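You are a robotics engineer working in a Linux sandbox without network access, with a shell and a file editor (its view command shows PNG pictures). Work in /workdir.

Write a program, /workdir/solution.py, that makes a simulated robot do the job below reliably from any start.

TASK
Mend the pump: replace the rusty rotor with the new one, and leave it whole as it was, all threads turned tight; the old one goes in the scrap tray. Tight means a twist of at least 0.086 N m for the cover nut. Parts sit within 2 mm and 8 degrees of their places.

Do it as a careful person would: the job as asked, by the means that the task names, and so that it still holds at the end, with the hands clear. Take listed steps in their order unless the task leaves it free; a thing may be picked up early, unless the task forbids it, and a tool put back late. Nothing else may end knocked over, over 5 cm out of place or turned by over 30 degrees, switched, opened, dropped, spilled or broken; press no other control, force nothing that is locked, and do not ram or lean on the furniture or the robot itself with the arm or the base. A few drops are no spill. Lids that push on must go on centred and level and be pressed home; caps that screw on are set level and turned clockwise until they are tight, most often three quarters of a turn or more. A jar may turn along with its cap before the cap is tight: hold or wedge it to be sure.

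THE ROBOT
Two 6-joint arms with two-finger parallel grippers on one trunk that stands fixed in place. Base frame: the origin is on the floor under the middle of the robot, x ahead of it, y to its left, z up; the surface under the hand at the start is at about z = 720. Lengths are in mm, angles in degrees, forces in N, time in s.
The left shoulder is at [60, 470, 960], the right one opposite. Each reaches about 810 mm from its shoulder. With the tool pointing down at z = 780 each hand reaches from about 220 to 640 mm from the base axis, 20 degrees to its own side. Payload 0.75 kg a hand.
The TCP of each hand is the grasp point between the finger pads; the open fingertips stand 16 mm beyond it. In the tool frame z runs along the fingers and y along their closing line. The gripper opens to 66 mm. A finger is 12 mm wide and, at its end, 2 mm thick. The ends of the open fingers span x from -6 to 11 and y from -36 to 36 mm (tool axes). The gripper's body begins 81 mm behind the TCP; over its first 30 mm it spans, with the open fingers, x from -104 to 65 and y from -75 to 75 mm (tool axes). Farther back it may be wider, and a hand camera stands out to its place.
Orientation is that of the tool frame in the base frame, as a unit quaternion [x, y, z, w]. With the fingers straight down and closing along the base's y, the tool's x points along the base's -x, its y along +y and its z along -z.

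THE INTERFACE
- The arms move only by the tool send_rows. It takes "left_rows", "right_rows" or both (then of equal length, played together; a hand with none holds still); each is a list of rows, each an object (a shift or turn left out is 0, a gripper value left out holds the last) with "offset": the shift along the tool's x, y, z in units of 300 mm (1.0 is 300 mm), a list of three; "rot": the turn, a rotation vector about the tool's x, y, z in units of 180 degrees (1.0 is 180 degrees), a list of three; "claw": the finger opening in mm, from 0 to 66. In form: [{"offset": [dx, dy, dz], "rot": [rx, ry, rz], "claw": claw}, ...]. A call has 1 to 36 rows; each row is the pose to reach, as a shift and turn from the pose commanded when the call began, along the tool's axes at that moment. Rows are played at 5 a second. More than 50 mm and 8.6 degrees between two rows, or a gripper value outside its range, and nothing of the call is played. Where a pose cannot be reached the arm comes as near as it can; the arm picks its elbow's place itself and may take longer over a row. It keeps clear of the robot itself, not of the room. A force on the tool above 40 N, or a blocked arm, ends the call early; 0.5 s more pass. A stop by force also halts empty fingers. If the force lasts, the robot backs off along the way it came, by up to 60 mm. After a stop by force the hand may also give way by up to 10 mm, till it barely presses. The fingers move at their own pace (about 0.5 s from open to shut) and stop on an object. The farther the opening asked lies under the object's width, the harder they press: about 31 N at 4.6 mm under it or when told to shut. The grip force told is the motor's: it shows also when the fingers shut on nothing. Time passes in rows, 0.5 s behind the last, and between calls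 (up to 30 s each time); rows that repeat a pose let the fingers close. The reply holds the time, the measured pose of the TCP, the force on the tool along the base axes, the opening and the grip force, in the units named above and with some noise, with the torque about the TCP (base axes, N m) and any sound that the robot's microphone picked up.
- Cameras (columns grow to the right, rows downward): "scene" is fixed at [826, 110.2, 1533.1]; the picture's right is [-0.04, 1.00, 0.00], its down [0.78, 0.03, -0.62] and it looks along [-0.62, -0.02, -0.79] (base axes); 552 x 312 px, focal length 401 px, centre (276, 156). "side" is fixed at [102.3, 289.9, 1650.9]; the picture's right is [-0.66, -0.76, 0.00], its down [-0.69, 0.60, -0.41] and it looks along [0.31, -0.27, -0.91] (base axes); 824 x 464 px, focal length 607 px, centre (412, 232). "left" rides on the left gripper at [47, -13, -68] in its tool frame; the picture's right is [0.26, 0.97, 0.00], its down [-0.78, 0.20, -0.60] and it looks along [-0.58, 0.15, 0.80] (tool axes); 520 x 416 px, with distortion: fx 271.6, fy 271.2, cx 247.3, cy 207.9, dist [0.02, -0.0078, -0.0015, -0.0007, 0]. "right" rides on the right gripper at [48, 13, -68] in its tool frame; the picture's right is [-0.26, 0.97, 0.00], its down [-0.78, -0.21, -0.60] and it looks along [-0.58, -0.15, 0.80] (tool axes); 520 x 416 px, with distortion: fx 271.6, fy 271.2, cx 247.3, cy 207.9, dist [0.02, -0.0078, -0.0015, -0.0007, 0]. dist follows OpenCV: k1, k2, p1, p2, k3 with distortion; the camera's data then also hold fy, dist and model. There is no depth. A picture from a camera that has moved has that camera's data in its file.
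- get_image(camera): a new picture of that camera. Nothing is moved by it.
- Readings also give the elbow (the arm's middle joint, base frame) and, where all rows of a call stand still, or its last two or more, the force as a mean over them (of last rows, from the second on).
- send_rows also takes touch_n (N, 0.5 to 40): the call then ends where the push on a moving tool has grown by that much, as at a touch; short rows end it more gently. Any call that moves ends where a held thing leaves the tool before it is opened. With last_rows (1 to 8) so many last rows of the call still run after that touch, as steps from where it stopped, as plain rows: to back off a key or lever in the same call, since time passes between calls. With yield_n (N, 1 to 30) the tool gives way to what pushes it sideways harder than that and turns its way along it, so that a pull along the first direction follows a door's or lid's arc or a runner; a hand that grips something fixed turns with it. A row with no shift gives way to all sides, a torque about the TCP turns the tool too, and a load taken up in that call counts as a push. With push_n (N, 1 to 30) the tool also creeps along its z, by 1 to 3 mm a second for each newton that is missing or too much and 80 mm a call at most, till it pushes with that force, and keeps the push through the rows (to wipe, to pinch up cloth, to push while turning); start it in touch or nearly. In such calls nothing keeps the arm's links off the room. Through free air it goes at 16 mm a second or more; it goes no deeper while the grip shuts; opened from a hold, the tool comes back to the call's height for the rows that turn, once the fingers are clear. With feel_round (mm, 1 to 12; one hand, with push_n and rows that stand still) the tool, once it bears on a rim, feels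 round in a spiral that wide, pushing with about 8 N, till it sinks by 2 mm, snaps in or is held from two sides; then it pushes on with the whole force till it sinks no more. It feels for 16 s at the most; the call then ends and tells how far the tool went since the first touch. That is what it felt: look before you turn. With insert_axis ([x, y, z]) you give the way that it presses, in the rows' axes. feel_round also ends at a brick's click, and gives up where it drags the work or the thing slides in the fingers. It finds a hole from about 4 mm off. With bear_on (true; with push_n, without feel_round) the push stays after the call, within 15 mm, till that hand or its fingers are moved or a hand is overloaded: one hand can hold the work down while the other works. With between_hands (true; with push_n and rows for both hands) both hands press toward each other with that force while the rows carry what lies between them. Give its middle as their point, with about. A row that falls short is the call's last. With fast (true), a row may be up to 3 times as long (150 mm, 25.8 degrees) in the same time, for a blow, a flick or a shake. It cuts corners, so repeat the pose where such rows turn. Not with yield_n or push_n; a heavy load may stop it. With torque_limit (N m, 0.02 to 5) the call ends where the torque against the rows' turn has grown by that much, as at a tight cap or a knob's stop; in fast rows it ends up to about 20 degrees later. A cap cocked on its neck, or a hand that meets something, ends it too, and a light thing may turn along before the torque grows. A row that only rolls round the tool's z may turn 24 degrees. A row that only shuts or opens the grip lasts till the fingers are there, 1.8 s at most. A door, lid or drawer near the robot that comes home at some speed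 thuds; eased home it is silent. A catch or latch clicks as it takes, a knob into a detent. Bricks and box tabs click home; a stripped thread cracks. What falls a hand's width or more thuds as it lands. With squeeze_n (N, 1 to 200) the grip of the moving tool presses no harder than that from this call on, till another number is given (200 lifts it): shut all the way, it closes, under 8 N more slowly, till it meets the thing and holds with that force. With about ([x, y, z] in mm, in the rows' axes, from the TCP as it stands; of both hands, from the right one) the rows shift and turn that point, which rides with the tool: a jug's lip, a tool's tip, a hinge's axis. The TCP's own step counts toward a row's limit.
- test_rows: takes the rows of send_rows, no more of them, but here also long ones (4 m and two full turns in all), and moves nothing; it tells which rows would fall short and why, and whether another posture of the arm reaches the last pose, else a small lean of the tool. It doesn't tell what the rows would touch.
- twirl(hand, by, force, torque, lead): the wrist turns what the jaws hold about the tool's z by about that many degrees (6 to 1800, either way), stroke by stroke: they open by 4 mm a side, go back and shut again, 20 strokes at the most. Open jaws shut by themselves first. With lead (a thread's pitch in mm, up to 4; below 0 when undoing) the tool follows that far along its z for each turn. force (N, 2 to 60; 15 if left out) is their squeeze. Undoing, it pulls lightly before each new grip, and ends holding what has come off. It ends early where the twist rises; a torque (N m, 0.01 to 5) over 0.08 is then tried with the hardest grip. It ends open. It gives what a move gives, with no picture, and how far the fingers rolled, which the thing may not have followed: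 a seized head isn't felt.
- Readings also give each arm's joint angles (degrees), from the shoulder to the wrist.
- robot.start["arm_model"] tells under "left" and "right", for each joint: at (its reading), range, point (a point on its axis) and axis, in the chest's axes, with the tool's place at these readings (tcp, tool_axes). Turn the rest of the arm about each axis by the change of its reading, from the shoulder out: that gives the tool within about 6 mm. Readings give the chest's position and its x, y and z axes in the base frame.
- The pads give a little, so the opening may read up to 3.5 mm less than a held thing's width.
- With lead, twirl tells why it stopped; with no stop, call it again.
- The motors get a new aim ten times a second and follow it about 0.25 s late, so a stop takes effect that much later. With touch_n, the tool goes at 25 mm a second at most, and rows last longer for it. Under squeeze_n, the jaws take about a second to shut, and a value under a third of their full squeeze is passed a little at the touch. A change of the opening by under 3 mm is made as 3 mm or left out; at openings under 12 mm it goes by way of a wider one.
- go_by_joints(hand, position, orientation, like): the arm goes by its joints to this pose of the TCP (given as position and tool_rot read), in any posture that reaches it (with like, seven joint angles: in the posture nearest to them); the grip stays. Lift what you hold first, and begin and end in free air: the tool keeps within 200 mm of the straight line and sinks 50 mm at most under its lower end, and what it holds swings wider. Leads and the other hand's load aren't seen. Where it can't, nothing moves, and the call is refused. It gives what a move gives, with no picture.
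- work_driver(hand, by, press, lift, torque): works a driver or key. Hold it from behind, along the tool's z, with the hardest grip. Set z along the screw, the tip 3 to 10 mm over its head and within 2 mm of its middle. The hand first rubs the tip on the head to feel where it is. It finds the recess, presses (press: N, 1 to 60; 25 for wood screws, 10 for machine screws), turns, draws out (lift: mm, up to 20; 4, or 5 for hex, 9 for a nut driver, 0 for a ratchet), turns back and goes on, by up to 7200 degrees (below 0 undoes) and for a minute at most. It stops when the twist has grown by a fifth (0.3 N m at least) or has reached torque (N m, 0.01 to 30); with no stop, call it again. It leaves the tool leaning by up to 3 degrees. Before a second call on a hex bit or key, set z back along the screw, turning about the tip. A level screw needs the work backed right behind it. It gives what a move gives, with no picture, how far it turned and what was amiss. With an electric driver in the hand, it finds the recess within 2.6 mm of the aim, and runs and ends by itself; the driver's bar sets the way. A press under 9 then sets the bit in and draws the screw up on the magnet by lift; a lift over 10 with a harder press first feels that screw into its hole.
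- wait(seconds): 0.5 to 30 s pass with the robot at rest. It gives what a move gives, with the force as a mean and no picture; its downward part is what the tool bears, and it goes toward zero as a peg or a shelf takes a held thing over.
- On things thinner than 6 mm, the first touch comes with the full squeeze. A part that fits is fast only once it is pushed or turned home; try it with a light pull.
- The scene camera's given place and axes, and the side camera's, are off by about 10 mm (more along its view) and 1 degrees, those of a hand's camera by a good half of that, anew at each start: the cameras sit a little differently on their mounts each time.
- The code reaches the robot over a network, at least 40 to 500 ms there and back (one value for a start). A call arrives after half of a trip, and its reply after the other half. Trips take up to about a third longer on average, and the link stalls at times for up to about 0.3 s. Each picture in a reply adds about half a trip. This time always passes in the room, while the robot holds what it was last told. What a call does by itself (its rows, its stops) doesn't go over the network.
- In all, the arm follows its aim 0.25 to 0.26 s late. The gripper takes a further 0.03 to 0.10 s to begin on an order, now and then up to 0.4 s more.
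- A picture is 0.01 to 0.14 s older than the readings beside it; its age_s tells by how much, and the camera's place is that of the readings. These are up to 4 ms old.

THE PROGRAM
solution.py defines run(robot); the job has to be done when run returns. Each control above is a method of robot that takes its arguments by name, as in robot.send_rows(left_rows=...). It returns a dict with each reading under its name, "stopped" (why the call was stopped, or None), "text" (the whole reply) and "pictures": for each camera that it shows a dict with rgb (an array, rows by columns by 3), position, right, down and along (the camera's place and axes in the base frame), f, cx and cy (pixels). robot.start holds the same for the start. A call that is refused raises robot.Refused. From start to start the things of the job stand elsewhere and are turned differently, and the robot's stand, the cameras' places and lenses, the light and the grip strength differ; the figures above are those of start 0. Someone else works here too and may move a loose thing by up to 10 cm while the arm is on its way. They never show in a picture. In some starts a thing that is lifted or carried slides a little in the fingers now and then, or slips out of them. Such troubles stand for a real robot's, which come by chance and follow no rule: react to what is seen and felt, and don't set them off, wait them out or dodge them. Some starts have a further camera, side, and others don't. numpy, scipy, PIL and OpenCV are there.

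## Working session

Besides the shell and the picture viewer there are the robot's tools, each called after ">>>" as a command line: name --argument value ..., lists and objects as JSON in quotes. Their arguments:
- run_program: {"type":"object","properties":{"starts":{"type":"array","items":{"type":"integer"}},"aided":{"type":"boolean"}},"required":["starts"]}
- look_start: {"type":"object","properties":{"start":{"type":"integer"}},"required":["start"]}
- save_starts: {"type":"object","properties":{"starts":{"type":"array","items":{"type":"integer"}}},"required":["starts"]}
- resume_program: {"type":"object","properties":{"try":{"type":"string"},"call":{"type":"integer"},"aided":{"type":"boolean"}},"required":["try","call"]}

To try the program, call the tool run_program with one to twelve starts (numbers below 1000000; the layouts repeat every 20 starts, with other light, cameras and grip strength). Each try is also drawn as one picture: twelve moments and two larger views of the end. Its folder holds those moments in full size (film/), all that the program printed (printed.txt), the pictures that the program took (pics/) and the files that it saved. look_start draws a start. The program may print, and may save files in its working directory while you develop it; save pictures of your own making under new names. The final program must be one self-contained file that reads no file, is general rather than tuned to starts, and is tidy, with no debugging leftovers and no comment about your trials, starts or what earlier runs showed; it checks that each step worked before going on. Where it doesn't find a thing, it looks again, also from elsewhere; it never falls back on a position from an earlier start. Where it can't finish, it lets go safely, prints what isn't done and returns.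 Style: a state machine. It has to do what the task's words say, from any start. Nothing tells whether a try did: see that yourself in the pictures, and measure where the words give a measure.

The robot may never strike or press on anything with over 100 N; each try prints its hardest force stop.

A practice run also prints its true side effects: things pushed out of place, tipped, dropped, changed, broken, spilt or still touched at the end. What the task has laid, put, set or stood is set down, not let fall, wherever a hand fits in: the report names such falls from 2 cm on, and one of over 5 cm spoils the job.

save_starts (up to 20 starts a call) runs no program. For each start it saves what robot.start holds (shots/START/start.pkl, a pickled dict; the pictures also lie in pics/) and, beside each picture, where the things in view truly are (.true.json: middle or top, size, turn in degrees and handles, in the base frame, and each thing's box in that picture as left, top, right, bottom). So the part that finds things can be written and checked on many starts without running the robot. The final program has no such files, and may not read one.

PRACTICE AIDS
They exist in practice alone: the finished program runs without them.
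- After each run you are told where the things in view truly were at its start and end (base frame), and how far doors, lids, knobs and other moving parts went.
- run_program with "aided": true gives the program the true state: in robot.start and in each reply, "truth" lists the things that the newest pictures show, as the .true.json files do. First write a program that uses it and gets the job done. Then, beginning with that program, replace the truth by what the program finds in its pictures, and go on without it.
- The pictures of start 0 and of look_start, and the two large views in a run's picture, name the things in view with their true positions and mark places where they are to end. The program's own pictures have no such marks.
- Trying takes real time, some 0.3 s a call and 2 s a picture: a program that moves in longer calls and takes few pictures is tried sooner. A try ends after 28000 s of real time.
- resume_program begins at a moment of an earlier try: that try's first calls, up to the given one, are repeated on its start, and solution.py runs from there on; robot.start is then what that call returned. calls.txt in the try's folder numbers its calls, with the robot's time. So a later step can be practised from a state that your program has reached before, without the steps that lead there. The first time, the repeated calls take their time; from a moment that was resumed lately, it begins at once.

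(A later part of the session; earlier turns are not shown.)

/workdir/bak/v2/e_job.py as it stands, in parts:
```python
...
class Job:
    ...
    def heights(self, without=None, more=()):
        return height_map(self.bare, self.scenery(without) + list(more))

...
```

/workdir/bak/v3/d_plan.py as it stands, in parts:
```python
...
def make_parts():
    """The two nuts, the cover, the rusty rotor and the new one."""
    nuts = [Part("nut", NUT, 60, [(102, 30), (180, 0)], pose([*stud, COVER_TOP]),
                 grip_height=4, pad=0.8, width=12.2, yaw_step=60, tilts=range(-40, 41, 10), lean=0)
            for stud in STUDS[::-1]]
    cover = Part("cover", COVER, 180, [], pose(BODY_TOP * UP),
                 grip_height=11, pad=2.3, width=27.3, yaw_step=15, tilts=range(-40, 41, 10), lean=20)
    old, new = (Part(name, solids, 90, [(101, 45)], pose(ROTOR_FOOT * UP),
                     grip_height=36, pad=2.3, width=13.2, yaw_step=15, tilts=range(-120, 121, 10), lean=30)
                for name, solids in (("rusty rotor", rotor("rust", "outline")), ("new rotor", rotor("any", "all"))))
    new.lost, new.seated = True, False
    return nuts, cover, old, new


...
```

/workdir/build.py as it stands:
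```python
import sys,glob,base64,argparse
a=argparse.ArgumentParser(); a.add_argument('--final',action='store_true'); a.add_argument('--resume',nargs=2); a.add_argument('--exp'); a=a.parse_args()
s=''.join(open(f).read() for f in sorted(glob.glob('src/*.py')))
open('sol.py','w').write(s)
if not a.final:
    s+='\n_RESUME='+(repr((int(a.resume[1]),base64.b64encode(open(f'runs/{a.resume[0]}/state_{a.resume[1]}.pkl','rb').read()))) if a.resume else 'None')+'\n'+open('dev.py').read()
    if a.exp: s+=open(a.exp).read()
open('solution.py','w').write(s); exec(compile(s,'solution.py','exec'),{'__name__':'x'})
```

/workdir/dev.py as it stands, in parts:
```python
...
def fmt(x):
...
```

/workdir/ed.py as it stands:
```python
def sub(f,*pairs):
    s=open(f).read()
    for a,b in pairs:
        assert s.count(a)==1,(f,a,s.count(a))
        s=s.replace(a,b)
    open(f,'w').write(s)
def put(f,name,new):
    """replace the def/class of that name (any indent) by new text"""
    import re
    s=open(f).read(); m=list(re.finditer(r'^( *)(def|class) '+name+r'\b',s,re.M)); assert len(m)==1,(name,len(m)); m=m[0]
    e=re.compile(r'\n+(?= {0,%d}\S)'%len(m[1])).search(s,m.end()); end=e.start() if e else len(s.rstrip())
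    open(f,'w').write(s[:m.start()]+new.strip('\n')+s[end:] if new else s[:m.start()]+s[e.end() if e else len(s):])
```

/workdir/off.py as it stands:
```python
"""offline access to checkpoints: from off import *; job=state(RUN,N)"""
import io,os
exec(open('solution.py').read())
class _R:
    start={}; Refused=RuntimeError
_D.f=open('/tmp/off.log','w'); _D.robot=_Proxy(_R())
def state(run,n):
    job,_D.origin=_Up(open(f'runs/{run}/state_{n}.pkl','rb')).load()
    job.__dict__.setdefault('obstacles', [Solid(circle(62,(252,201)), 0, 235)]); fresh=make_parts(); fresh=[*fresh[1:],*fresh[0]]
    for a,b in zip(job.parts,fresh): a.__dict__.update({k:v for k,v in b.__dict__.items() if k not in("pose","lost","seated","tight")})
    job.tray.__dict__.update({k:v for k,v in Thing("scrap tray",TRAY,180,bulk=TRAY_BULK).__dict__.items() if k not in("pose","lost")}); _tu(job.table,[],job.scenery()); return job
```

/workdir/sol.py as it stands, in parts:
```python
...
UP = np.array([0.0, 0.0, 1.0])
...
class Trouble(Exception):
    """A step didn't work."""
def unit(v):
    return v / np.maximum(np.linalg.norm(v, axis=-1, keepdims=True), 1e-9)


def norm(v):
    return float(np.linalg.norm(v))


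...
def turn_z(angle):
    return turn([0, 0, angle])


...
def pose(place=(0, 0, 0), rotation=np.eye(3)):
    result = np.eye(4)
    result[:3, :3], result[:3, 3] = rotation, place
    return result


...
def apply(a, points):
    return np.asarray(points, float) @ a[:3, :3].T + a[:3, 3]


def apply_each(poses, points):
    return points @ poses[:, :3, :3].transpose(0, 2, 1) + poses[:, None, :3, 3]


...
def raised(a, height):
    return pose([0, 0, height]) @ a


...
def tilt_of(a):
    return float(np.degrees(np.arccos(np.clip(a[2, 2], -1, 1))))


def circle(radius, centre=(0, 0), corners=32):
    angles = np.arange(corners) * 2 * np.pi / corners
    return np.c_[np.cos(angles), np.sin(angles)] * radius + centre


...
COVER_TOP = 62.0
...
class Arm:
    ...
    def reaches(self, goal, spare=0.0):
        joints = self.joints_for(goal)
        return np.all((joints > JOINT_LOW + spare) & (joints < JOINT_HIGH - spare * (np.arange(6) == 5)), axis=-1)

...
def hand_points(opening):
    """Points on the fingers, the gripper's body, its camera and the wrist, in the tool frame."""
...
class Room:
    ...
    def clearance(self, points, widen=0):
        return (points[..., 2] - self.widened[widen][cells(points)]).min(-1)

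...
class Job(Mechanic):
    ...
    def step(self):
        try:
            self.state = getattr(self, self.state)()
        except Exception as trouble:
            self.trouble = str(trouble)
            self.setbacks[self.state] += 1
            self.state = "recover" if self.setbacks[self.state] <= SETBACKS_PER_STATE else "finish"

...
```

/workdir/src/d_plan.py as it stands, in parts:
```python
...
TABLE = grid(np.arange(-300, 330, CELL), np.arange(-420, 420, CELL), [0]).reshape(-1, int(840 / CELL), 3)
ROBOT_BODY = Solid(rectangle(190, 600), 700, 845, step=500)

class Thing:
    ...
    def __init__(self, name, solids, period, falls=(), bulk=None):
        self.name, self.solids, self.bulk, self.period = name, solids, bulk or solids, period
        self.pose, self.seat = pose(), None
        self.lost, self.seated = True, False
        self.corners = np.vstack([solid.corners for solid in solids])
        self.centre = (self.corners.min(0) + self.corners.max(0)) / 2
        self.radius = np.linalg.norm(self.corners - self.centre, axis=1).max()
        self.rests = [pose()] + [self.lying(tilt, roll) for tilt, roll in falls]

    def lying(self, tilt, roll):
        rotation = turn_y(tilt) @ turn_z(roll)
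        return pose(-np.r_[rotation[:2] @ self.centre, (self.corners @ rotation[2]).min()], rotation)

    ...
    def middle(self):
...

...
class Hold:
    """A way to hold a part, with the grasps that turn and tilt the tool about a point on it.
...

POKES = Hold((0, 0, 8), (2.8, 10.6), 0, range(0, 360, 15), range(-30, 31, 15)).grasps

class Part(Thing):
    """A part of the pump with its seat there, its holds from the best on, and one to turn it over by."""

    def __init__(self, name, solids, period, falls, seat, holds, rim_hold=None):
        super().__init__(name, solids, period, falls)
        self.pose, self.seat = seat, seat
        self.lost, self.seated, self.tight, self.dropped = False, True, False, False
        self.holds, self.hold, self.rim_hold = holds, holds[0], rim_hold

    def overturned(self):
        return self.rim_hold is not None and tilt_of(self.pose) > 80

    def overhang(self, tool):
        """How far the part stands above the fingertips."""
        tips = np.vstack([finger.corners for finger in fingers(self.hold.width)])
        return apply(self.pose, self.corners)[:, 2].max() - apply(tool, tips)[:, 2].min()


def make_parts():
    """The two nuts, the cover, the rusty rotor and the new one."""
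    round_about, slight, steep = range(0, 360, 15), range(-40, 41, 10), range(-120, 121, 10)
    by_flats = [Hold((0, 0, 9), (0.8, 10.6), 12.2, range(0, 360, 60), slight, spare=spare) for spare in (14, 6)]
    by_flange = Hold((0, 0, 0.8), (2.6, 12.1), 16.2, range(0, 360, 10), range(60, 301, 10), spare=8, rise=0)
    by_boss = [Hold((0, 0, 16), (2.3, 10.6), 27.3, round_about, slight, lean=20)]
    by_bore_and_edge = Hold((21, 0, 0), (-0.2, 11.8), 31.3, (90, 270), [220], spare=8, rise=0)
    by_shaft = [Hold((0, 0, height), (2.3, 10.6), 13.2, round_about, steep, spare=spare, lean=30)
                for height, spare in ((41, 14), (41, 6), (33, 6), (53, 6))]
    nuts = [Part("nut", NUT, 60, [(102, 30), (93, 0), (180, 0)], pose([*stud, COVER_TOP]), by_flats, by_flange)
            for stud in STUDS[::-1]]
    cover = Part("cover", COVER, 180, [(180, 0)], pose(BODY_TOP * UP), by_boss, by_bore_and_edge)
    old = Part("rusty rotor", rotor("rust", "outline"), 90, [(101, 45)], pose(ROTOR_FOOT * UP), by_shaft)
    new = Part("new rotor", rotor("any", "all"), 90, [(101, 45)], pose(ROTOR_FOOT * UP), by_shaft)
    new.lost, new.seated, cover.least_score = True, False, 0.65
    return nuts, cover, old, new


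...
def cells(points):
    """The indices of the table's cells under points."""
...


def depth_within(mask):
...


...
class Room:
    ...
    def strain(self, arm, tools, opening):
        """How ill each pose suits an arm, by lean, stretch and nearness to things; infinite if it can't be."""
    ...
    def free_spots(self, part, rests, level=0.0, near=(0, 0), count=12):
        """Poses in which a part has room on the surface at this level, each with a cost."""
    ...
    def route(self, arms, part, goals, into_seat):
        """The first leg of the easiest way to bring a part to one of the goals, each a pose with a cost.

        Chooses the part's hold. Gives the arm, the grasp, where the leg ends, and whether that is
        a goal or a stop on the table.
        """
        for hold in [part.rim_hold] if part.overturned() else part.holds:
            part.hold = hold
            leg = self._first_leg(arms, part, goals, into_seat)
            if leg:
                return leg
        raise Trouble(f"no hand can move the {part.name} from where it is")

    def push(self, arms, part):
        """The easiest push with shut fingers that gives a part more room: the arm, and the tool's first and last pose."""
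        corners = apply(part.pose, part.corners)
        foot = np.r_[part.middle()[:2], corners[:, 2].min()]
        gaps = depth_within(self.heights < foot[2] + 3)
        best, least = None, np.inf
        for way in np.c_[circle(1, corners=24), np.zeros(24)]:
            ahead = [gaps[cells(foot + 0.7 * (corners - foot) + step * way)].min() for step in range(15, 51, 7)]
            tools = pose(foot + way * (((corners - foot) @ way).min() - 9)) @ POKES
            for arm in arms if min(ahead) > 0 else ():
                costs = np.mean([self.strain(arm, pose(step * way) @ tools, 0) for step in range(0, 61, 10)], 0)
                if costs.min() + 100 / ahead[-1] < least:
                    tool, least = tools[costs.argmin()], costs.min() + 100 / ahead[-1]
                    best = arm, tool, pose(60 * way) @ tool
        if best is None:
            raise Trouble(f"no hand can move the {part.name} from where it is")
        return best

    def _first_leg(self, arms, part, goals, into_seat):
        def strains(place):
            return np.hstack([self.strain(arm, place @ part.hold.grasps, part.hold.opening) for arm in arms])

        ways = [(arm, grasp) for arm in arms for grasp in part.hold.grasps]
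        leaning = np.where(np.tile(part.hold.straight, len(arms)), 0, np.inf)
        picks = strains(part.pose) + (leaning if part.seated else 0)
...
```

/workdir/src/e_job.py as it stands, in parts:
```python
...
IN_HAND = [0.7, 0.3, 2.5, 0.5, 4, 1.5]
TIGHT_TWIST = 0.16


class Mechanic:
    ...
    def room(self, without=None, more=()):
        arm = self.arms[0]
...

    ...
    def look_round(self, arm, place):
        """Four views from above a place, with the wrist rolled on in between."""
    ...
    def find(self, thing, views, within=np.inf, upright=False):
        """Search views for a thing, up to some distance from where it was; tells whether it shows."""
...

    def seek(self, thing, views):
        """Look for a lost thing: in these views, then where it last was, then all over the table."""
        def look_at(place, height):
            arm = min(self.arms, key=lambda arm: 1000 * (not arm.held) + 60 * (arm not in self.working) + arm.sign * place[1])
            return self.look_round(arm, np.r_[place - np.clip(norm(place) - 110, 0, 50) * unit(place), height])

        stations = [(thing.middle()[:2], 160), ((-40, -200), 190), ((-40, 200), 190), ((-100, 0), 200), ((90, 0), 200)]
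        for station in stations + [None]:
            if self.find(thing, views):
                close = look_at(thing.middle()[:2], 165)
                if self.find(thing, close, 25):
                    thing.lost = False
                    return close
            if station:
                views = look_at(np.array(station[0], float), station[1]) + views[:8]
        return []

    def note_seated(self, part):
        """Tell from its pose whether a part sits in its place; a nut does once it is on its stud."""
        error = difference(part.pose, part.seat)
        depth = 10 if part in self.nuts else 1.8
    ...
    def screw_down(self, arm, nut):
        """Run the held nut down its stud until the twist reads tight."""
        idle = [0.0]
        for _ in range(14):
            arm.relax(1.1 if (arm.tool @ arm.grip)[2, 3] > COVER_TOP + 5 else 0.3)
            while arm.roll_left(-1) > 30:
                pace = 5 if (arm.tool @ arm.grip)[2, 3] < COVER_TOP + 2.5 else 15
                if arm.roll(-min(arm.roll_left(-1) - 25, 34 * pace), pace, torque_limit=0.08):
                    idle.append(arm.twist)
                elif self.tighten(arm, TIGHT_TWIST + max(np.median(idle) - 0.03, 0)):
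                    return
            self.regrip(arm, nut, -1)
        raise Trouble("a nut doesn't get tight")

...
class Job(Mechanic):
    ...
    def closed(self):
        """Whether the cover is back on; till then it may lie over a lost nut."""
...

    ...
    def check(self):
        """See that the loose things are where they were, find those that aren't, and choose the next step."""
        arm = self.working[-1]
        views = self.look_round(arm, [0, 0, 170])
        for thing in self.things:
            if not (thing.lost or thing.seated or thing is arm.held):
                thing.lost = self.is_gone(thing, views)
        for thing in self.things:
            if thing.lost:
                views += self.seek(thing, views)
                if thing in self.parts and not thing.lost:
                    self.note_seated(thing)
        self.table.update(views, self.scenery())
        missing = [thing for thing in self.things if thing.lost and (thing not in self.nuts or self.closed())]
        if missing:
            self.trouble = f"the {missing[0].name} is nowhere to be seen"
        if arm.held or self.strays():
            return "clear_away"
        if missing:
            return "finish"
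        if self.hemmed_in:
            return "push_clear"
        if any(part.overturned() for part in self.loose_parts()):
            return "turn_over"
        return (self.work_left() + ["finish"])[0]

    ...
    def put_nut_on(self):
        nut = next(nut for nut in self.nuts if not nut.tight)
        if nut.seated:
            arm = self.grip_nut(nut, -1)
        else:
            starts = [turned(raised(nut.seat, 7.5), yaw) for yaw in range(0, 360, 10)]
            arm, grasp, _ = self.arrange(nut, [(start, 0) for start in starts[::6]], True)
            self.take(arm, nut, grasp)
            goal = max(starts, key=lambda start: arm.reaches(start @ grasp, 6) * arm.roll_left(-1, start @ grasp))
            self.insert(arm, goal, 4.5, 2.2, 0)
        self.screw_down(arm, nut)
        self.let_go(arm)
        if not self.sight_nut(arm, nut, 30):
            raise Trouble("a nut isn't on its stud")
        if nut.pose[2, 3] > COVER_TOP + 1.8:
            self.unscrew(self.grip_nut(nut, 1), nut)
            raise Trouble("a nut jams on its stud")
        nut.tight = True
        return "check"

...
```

```bash
cd /workdir && python - <<'E'
from ed import *
f='src/e_job.py'
sub(f,('COVER_TOP + 2.5 else 15','COVER_TOP + 3.5 else 15'),('nut.pose[2, 3] > COVER_TOP + 1.8','nut.pose[2, 3] > COVER_TOP + 3.5'))
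put(f,'seek','''
    def seek(self, thing, views):
        """Look for a lost thing: in these views, then where it last was, then all over the table."""
        def look_at(place, height):
            arm = min(self.arms, key=lambda arm: (not arm.held, 60 * (arm not in self.working) + arm.sign * place[1]))
            place = place - np.clip(norm(place) - 110, 0, 50) * unit(place)
            return self.look_round(arm, np.r_[place / max(norm(place / LOOKOUT_RANGE), 1), height])

        stations = [(thing.middle()[:2], 160), ((-40, -200), 190), ((-40, 200), 190), ((-100, 0), 200), ((90, 0), 200)]
        for station in stations + [None]:
            if self.find(thing, views):
                close = look_at(thing.middle()[:2], 165)
                if self.find(thing, close, 25):
                    thing.lost = thing.hidden = False
                    return close
            if station:
                views = look_at(np.array(station[0], float), station[1]) + views[:8]
        thing.hidden = True
        return []
''')
sub(f,('TIGHT_TWIST = 0.16\n','TIGHT_TWIST = 0.16\nLOOKOUT_RANGE = np.array([110, 220])\n'),
('''            if thing.lost:
                views += self.seek''','''            if thing.lost and (self.closed() or not thing.hidden):
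                views += self.seek'''))
sub('src/d_plan.py',('self.lost, self.seated = True, False','self.lost, self.hidden, self.seated = True, False, False'),
('(90, 270), [220], spare','(90, 270), range(140, 221, 20), spare'))
s=open('dev.py').read(); open('dev.py','w').write(s)
E
python build.py
cat > t44.py <<'E'
exec(open('off.py').read())
for run,n in (('027_start89',313),('027_start95',316),('027_start95',365),('027_start98',367),('027_start98',470),('025_start87',314)):
  for flip in (0,180):
    job=state(run,n); part=job.cover; part.pose=part.pose@pose(rotation=turn_z(flip)); print(run,n,fmt(part.pose),end=' ')
    rests = [part.lying(tilt, roll) for tilt in (70, 75) for roll in (90, 270)]
    spots = [(spot, cost + tilt_of(spot) / 6) for spot, cost in job.room(part).free_spots(part, rests)]
    try: r=job.room(part).route(job.arms,part,spots,False); print(fmt([r[0],part.pose@r[1],r[2],r[3]]))
    except Trouble as e:
        try: print('push',fmt(list(job.room(part).push(job.arms,part))))
        except Trouble: print(e)
E
python t44.py; grep -E " push Room" runs/027_start95/log.txt | head -2 | cut -c1-200
```

```text
027_start89 313 <-117.5 -50.1 24.1 yaw -162 lean 0.0 -0.0 v> no hand can move the cover from where it is
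027_start89 313 <-117.5 -50.1 24.1 yaw 18 lean 0.0 -0.0 v> no hand can move the cover from where it is
027_start95 316 <-193.1 -2.1 24.0 yaw 176 lean 0.0 0.0 v> push [right <-207.1 61.1 20.4 yaw -180 lean 30.0 -0.0 v> <-191.6 3.1 20.4 yaw -180 lean 30.0 -0.0 v>]
027_start95 316 <-193.1 -2.1 24.0 yaw -4 lean 0.0 0.0 v> push [right <-207.1 61.1 20.4 yaw -180 lean 30.0 -0.0 v> <-191.6 3.1 20.4 yaw -180 lean 30.0 -0.0 v>]
027_start95 365 <-205.2 -59.5 24.1 yaw 153 lean 0.0 -0.0 v> no hand can move the cover from where it is
027_start95 365 <-205.2 -59.5 24.1 yaw -27 lean 0.0 -0.0 v> no hand can move the cover from where it is
027_start98 367 <-90.9 -46.4 24.0 yaw 174 lean -0.0 0.0 v> [right <-70.9 -56.0 33.2 yaw -96 lean -3.9 -39.7 v> <-103.0 -131.0 55.5 yaw -135 lean -41.6 41.6> True]
027_start98 367 <-90.9 -46.4 24.0 yaw -6 lean -0.0 0.0 v> push [right <-58.8 -97.3 18.6 yaw 0 lean -0.0 -0.0 v> <-88.8 -45.3 18.6 yaw 0 lean -0.0 -0.0 v>]
027_start98 470 <-57.1 -93.1 24.0 yaw 27 lean -0.0 0.0 v> [right <-72.4 -109.2 33.2 yaw -63 lean 16.9 -34.9 v> <-84.8 -176.2 57.0 yaw 45 lean -43.1 43.1> True]
027_start98 470 <-57.1 -93.1 24.0 yaw -153 lean -0.0 0.0 v> [right <-35.0 -90.2 33.2 yaw -63 lean 16.9 -34.9 v> <-103.0 -131.0 55.5 yaw -135 lean -41.6 41.6> True]
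025_start87 314 <-93.6 -98.9 24.1 yaw -92 lean 0.0 0.0 v> [right <-92.5 -77.9 35.9 yaw 178 lean 0.0 0.0 v> <-66.0 -150.0 24.1 yaw -135 lean 0.0 0.0 v> False]
025_start87 314 <-93.6 -98.9 24.1 yaw 88 lean 0.0 0.0 v> [left <-94.2 -119.8 35.9 yaw 178 lean 0.0 0.0 v> <-66.0 -150.0 24.1 yaw -135 lean 0.0 0.0 v> False]
[326 677s]  push Room [right left] cover -> [right <-207.1 61.1 20.4 yaw -180 lean 30.0 -0.0 v> <-191.6 3.1 20.4 yaw -180 lean 30.0 -0.0 v>]
[375 860s]  push Room [right left] cover TROUBLE no hand can move the cover from where it is
```

```bash
cd /workdir && python - <<'E'
from ed import *
f='src/d_plan.py'
sub(f,('''its holds from the best on, and one to turn it over by."""

    def __init__(self, name, solids, period, falls, seat, holds, rim_hold=None):''','''its holds from the best on, and those to turn it over by."""
    takes_fingers = False  # whether its bore is wide enough for the shut fingers

    def __init__(self, name, solids, period, falls, seat, holds, rim_holds=()):'''),
('self.holds, self.hold, self.rim_hold = holds, holds[0], rim_hold','self.holds, self.hold, self.rim_holds = holds, holds[0], rim_holds'),
('return self.rim_hold is not None and tilt_of','return bool(self.rim_holds) and tilt_of'),
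('''    by_flange = Hold((0, 0, 0.8), (2.6, 12.1), 16.2, range(0, 360, 10), range(60, 301, 10), spare=8, rise=0)''','''    by_flange = [Hold((0, 0, 0.8), (2.6, 12.1), 16.2, range(0, 360, 10), range(60, 301, 10), spare=8, rise=0)]'''),
('''    by_bore_and_edge = Hold((21, 0, 0), (-0.2, 11.8), 31.3, (90, 270), range(140, 221, 20), spare=8, rise=0)''','''    by_bore_and_edge = [Hold((x, 0, 0), (-0.2, 11.8), 31.3, (90, 270), range(140, 221, 20), spare=8, rise=0)
                        for x in (21, -21)]'''),
('''    new.lost, new.seated, cover.least_score = True, False, 0.65
''','''    new.lost, new.seated = True, False
    cover.least_score, cover.takes_fingers = 0.65, True
'''),
('for hold in [part.rim_hold] if part.overturned()','for hold in part.rim_holds if part.overturned()'),
('''            tools = pose(foot + way * (((corners - foot) @ way).min() - 9)) @ POKES
''','''            behind, in_bore = way * (((corners - foot) @ way).min() - 9), (np.ptp(corners[:, 2]) - 10) * UP
            tools = pose(foot + (in_bore if part.takes_fingers and abs(part.pose[2, 2]) > 0.95 else behind)) @ POKES
'''))
E
python build.py; sed -i 's/for flip in (0,180)/for flip in (0,)/' t44.py; python t44.py; cat > exp7.py <<'E'

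def experiment(job, robot):
    while job.state and job.state not in ("scrap_old_rotor", "fit_new_rotor", "put_cover_on", "put_nut_on"): job.step()
E
```

```text
027_start89 313 <-117.5 -50.1 24.1 yaw -162 lean 0.0 -0.0 v> no hand can move the cover from where it is
027_start95 316 <-193.1 -2.1 24.0 yaw 176 lean 0.0 0.0 v> push [left <-193.0 -2.1 34.2 yaw -180 lean 15.0 -0.0 v> <-133.0 -2.1 34.2 yaw -180 lean 15.0 -0.0 v>]
027_start95 365 <-205.2 -59.5 24.1 yaw 153 lean 0.0 -0.0 v> push [right <-205.1 -59.5 34.3 yaw -180 lean 15.0 -0.0 v> <-145.1 -59.5 34.3 yaw -180 lean 15.0 -0.0 v>]
027_start98 367 <-90.9 -46.4 24.0 yaw 174 lean -0.0 0.0 v> [right <-70.9 -56.0 33.2 yaw -96 lean -3.9 -39.7 v> <-103.0 -131.0 55.5 yaw -135 lean -41.6 41.6> True]
027_start98 470 <-57.1 -93.1 24.0 yaw 27 lean -0.0 0.0 v> [right <-72.4 -109.2 33.2 yaw -63 lean 16.9 -34.9 v> <-84.8 -176.2 57.0 yaw 45 lean -43.1 43.1> True]
025_start87 314 <-93.6 -98.9 24.1 yaw -92 lean 0.0 0.0 v> [right <-92.5 -77.9 35.9 yaw 178 lean 0.0 0.0 v> <-66.0 -150.0 24.1 yaw -135 lean 0.0 0.0 v> False]
```

```bash
cd /workdir && python - <<'E'
from ed import *
put('src/d_plan.py','push','''
    def push(self, arms, part):
        """The easiest push of shut fingers that gives a part more room: the arm and its first and last pose."""
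        corners = apply(part.pose, part.corners)
        foot = np.r_[part.middle()[:2], corners[:, 2].min()]
        corners = corners - foot
        gaps = depth_within(self.heights < foot[2] + 3)
        by_bore = part.takes_fingers and abs(part.pose[2, 2]) > 0.95
        best, least = None, np.inf
        for way in np.c_[circle(1, corners=24), np.zeros(24)]:
            front = foot + 0.7 * corners[corners @ way > 0]
            blocked = any(gaps[cells(front + step * way)].min() == 0 for step in range(15, 51, 7))
            room = gaps[cells(foot + 0.7 * corners + 50 * way)].min()
            touch = (corners[:, 2].max() - 10) * UP if by_bore else ((corners @ way).min() - 9) * way
            tools = pose(foot + touch) @ POKES
            for arm in arms if room and not blocked else ():
                costs = np.mean([self.strain(arm, pose(step * way) @ tools, 0) for step in range(0, 61, 10)], 0)
                if costs.min() + 100 / room < least:
                    tool, least = tools[costs.argmin()], costs.min() + 100 / room
                    best = arm, tool, pose(60 * way) @ tool
        if best is None:
            raise Trouble(f"no hand can move the {part.name} from where it is")
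        return best
''')
E
python build.py; python t44.py; python build.py --resume 027_start89 313 --exp exp7.py
```

```text
027_start89 313 <-117.5 -50.1 24.1 yaw -162 lean 0.0 -0.0 v> no hand can move the cover from where it is
027_start95 316 <-193.1 -2.1 24.0 yaw 176 lean 0.0 0.0 v> push [left <-193.0 -2.1 34.2 yaw -180 lean 15.0 -0.0 v> <-133.0 -2.1 34.2 yaw -180 lean 15.0 -0.0 v>]
027_start95 365 <-205.2 -59.5 24.1 yaw 153 lean 0.0 -0.0 v> push [right <-205.1 -59.5 34.3 yaw -180 lean 15.0 -0.0 v> <-145.1 -59.5 34.3 yaw -180 lean 15.0 -0.0 v>]
027_start98 367 <-90.9 -46.4 24.0 yaw 174 lean -0.0 0.0 v> [right <-70.9 -56.0 33.2 yaw -96 lean -3.9 -39.7 v> <-103.0 -131.0 55.5 yaw -135 lean -41.6 41.6> True]
027_start98 470 <-57.1 -93.1 24.0 yaw 27 lean -0.0 0.0 v> [right <-72.4 -109.2 33.2 yaw -63 lean 16.9 -34.9 v> <-84.8 -176.2 57.0 yaw 45 lean -43.1 43.1> True]
025_start87 314 <-93.6 -98.9 24.1 yaw -92 lean 0.0 0.0 v> [right <-92.5 -77.9 35.9 yaw 178 lean 0.0 0.0 v> <-66.0 -150.0 24.1 yaw -135 lean 0.0 0.0 v> False]
```

```bash
cd /workdir && python build.py; cat > t49.py <<'E'
exec(open('off.py').read())
job=state('027_start89',313); part=job.cover; room=job.room(part)
foot=np.r_[part.middle()[:2],0]; tools=pose(foot+14*UP)@POKES
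print(room.heights[cells(np.c_[np.arange(-200,-90,6),np.full(19,-50),np.zeros(19)])])
for arm in job.arms:
    ok=arm.reaches(tools,6)&arm.reaches(raised(tools,70),3); c=room.clearance(apply_each(tools,hand_points(0)))
    print(arm.name,ok.sum(),[(fmt(tools[i]),round(c[i],1),bool(ok[i])) for i in np.argsort(-c)[:4]])
E
python t49.py
```

```text
[125. 125. 125. 125. 125. 125. 125. 125. 125. 125. 125. 125. 125.   0.   0.   0.   0.   0.   0.]
right 112 [('<-114.7 -50.1 34.4 yaw -180 lean 30.0 -0.0 v>', np.float64(-5.4), True), ('<-109.8 -50.1 31.6 yaw 0 lean 30.0 -0.0 v>', np.float64(-12.8), True), ('<-110.1 -48.1 31.6 yaw 15 lean 28.9 7.4 v>', np.float64(-18.5), True), ('<-110.1 -52.1 31.6 yaw -15 lean 28.9 -7.4 v>', np.float64(-18.5), True)]
left 100 [('<-114.7 -50.1 34.4 yaw -180 lean 30.0 -0.0 v>', np.float64(-5.4), True), ('<-109.8 -50.1 31.6 yaw 0 lean 30.0 -0.0 v>', np.float64(-12.8), True), ('<-110.1 -48.1 31.6 yaw 15 lean 28.9 7.4 v>', np.float64(-18.5), True), ('<-110.1 -52.1 31.6 yaw -15 lean 28.9 -7.4 v>', np.float64(-18.5), True)]
```

```bash
cd /workdir && sed -i 's/range(0, 360, 15), range(-30, 31, 15)).grasps/range(0, 360, 15), range(-45, 46, 15)).grasps/' src/d_plan.py && python build.py && python t44.py | head -3; python build.py --resume 027_start89 313 --exp exp7.py
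```

```text
027_start89 313 <-117.5 -50.1 24.1 yaw -162 lean 0.0 -0.0 v> no hand can move the cover from where it is
027_start95 316 <-193.1 -2.1 24.0 yaw 176 lean 0.0 0.0 v> push [left <-193.0 -2.1 34.2 yaw -180 lean 15.0 -0.0 v> <-133.0 -2.1 34.2 yaw -180 lean 15.0 -0.0 v>]
027_start95 365 <-205.2 -59.5 24.1 yaw 153 lean 0.0 -0.0 v> push [right <-205.1 -59.5 34.3 yaw -180 lean 15.0 -0.0 v> <-145.1 -59.5 34.3 yaw -180 lean 15.0 -0.0 v>]
```

```bash
cd /workdir && sed -i 's/rectangle(190, 600)/rectangle(185, 600)/' src/d_plan.py && python build.py && python t44.py | head -1; python build.py --resume 027_start89 313 --exp exp7.py
```

```text
027_start89 313 <-117.5 -50.1 24.1 yaw -162 lean 0.0 -0.0 v> push [right <-112.8 -52.8 33.7 yaw 150 lean 37.8 -20.7 v> <-70.3 -95.2 33.7 yaw 150 lean 37.8 -20.7 v>]
```

>>> resume_program --try "027_start89" --call 313 --aided true

```text
start 89: the program ran to its end; ended at 598 s after 41 calls; force stops 0; side effects: op cover is still touched; picture: runs/028_start89/film.png
truly, at the start (base frame, mm): rotor middle [448.0, -33.0, 751.0], turned 47.0 degrees; pump cover middle [320.0, 20.0, 786.0], turned -90.0 degrees; cover nut middle [320.0, 68.0, 788.0], turned -90.0 degrees; cover nut middle [320.0, -28.0, 788.0], turned -90.0 degrees; rusty rotor middle [320.0, 20.0, 781.0], turned -90.0 degrees; scrap top [360.0, 190.0, 724.0], turned -90.0 degrees; scrap tray middle [360.0, 190.0, 735.0], turned -90.0 degrees; kitchen roll middle [570.0, 220.0, 835.0], turned 90.0 degrees; rotor rest middle [390.0, -150.0, 731.0], turned -90.0 degrees; leaflet middle [584.0, -62.0, 853.0], turned -90.0 degrees; folded blue shorts middle [279.0, -462.0, 744.0], turned -89.0 degrees; folded blue shorts middle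 [283.0, -458.0, 728.0], turned -91.0 degrees
truly, at the end (base frame, mm): outer rotor ring middle [320.0, 23.0, 767.0], turned -91.0 degrees; rotor middle [448.0, -33.0, 751.0], turned 47.0 degrees; pump cover middle [204.0, -28.0, 732.0], turned 107.0 degrees; cover nut middle [407.0, 86.0, 725.0], turned 30.0 degrees; cover nut middle [399.0, -67.0, 725.0], turned -16.0 degrees; rusty rotor middle [320.0, 20.0, 781.0], turned -90.0 degrees; scrap top [360.0, 190.0, 724.0], turned -90.0 degrees; rotor rest middle [390.0, -150.0, 731.0], turned -90.0 degrees; scrap tray middle [360.0, 190.0, 735.0], turned -90.0 degrees; leaflet middle [584.0, -62.0, 853.0], turned -90.0 degrees; kitchen roll middle [570.0, 220.0, 835.0], turned 90.0 degrees; folded blue shorts middle [283.0, -458.0, 728.0], turned -91.0 degrees; folded blue shorts middle [279.0, -462.0, 744.0], turned -89.0 degrees
313 no hand can move the cover from where it is
338 row 1 steps farther than a row can; nothing moved
339 row 1 steps farther than a row can; nothing moved
340 row 1 steps farther than a row can; nothing moved
341 row 1 steps farther than a row can; nothing moved
342 row 1 steps farther than a row can; nothing moved
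343 row 1 steps farther than a row can; nothing moved
344 row 1 steps farther than a row can; nothing moved
Stopped, as row 1 steps farther than a row can; nothing moved. Not done: scrap old rotor, fit new rotor, put cover on, put nut on
```

```bash
cd /workdir && ls && wc -l src/*.py
```

```text
aid.py
bak
build.py
data.py
dev.py
ed.py
ev.sh
exp1.py
exp2.py
exp3.py
exp4.py
exp5.py
exp6.py
exp7.py
inject.py
kin.py
lg.sh
mont.py
off.py
par.sh
pics
runs
sc.py
shots
show.py
sol.py
solution.py
src
start0
t1.py
t2.py
t20.py
t21.py
t22.py
t23.py
t24.py
t25.py
t26.py
t27.py
t28.py
t29.py
t3.py
t30.py
t31.py
t32.py
t33.py
t34.py
t35.py
t36.py
t37.py
t38.py
t39.py
t4.py
t40.py
t41.py
t42.py
t43.py
t44.py
t45.py
t46.py
t47.py
t48.py
t49.py
t5.py
t6.py
t7.py
t8.py
tt.py
util.py
v
vis.py
  126 src/a_geom.py
  421 src/b_vision.py
  306 src/c_arm.py
  254 src/d_plan.py
  662 src/e_job.py
 1769 total
```

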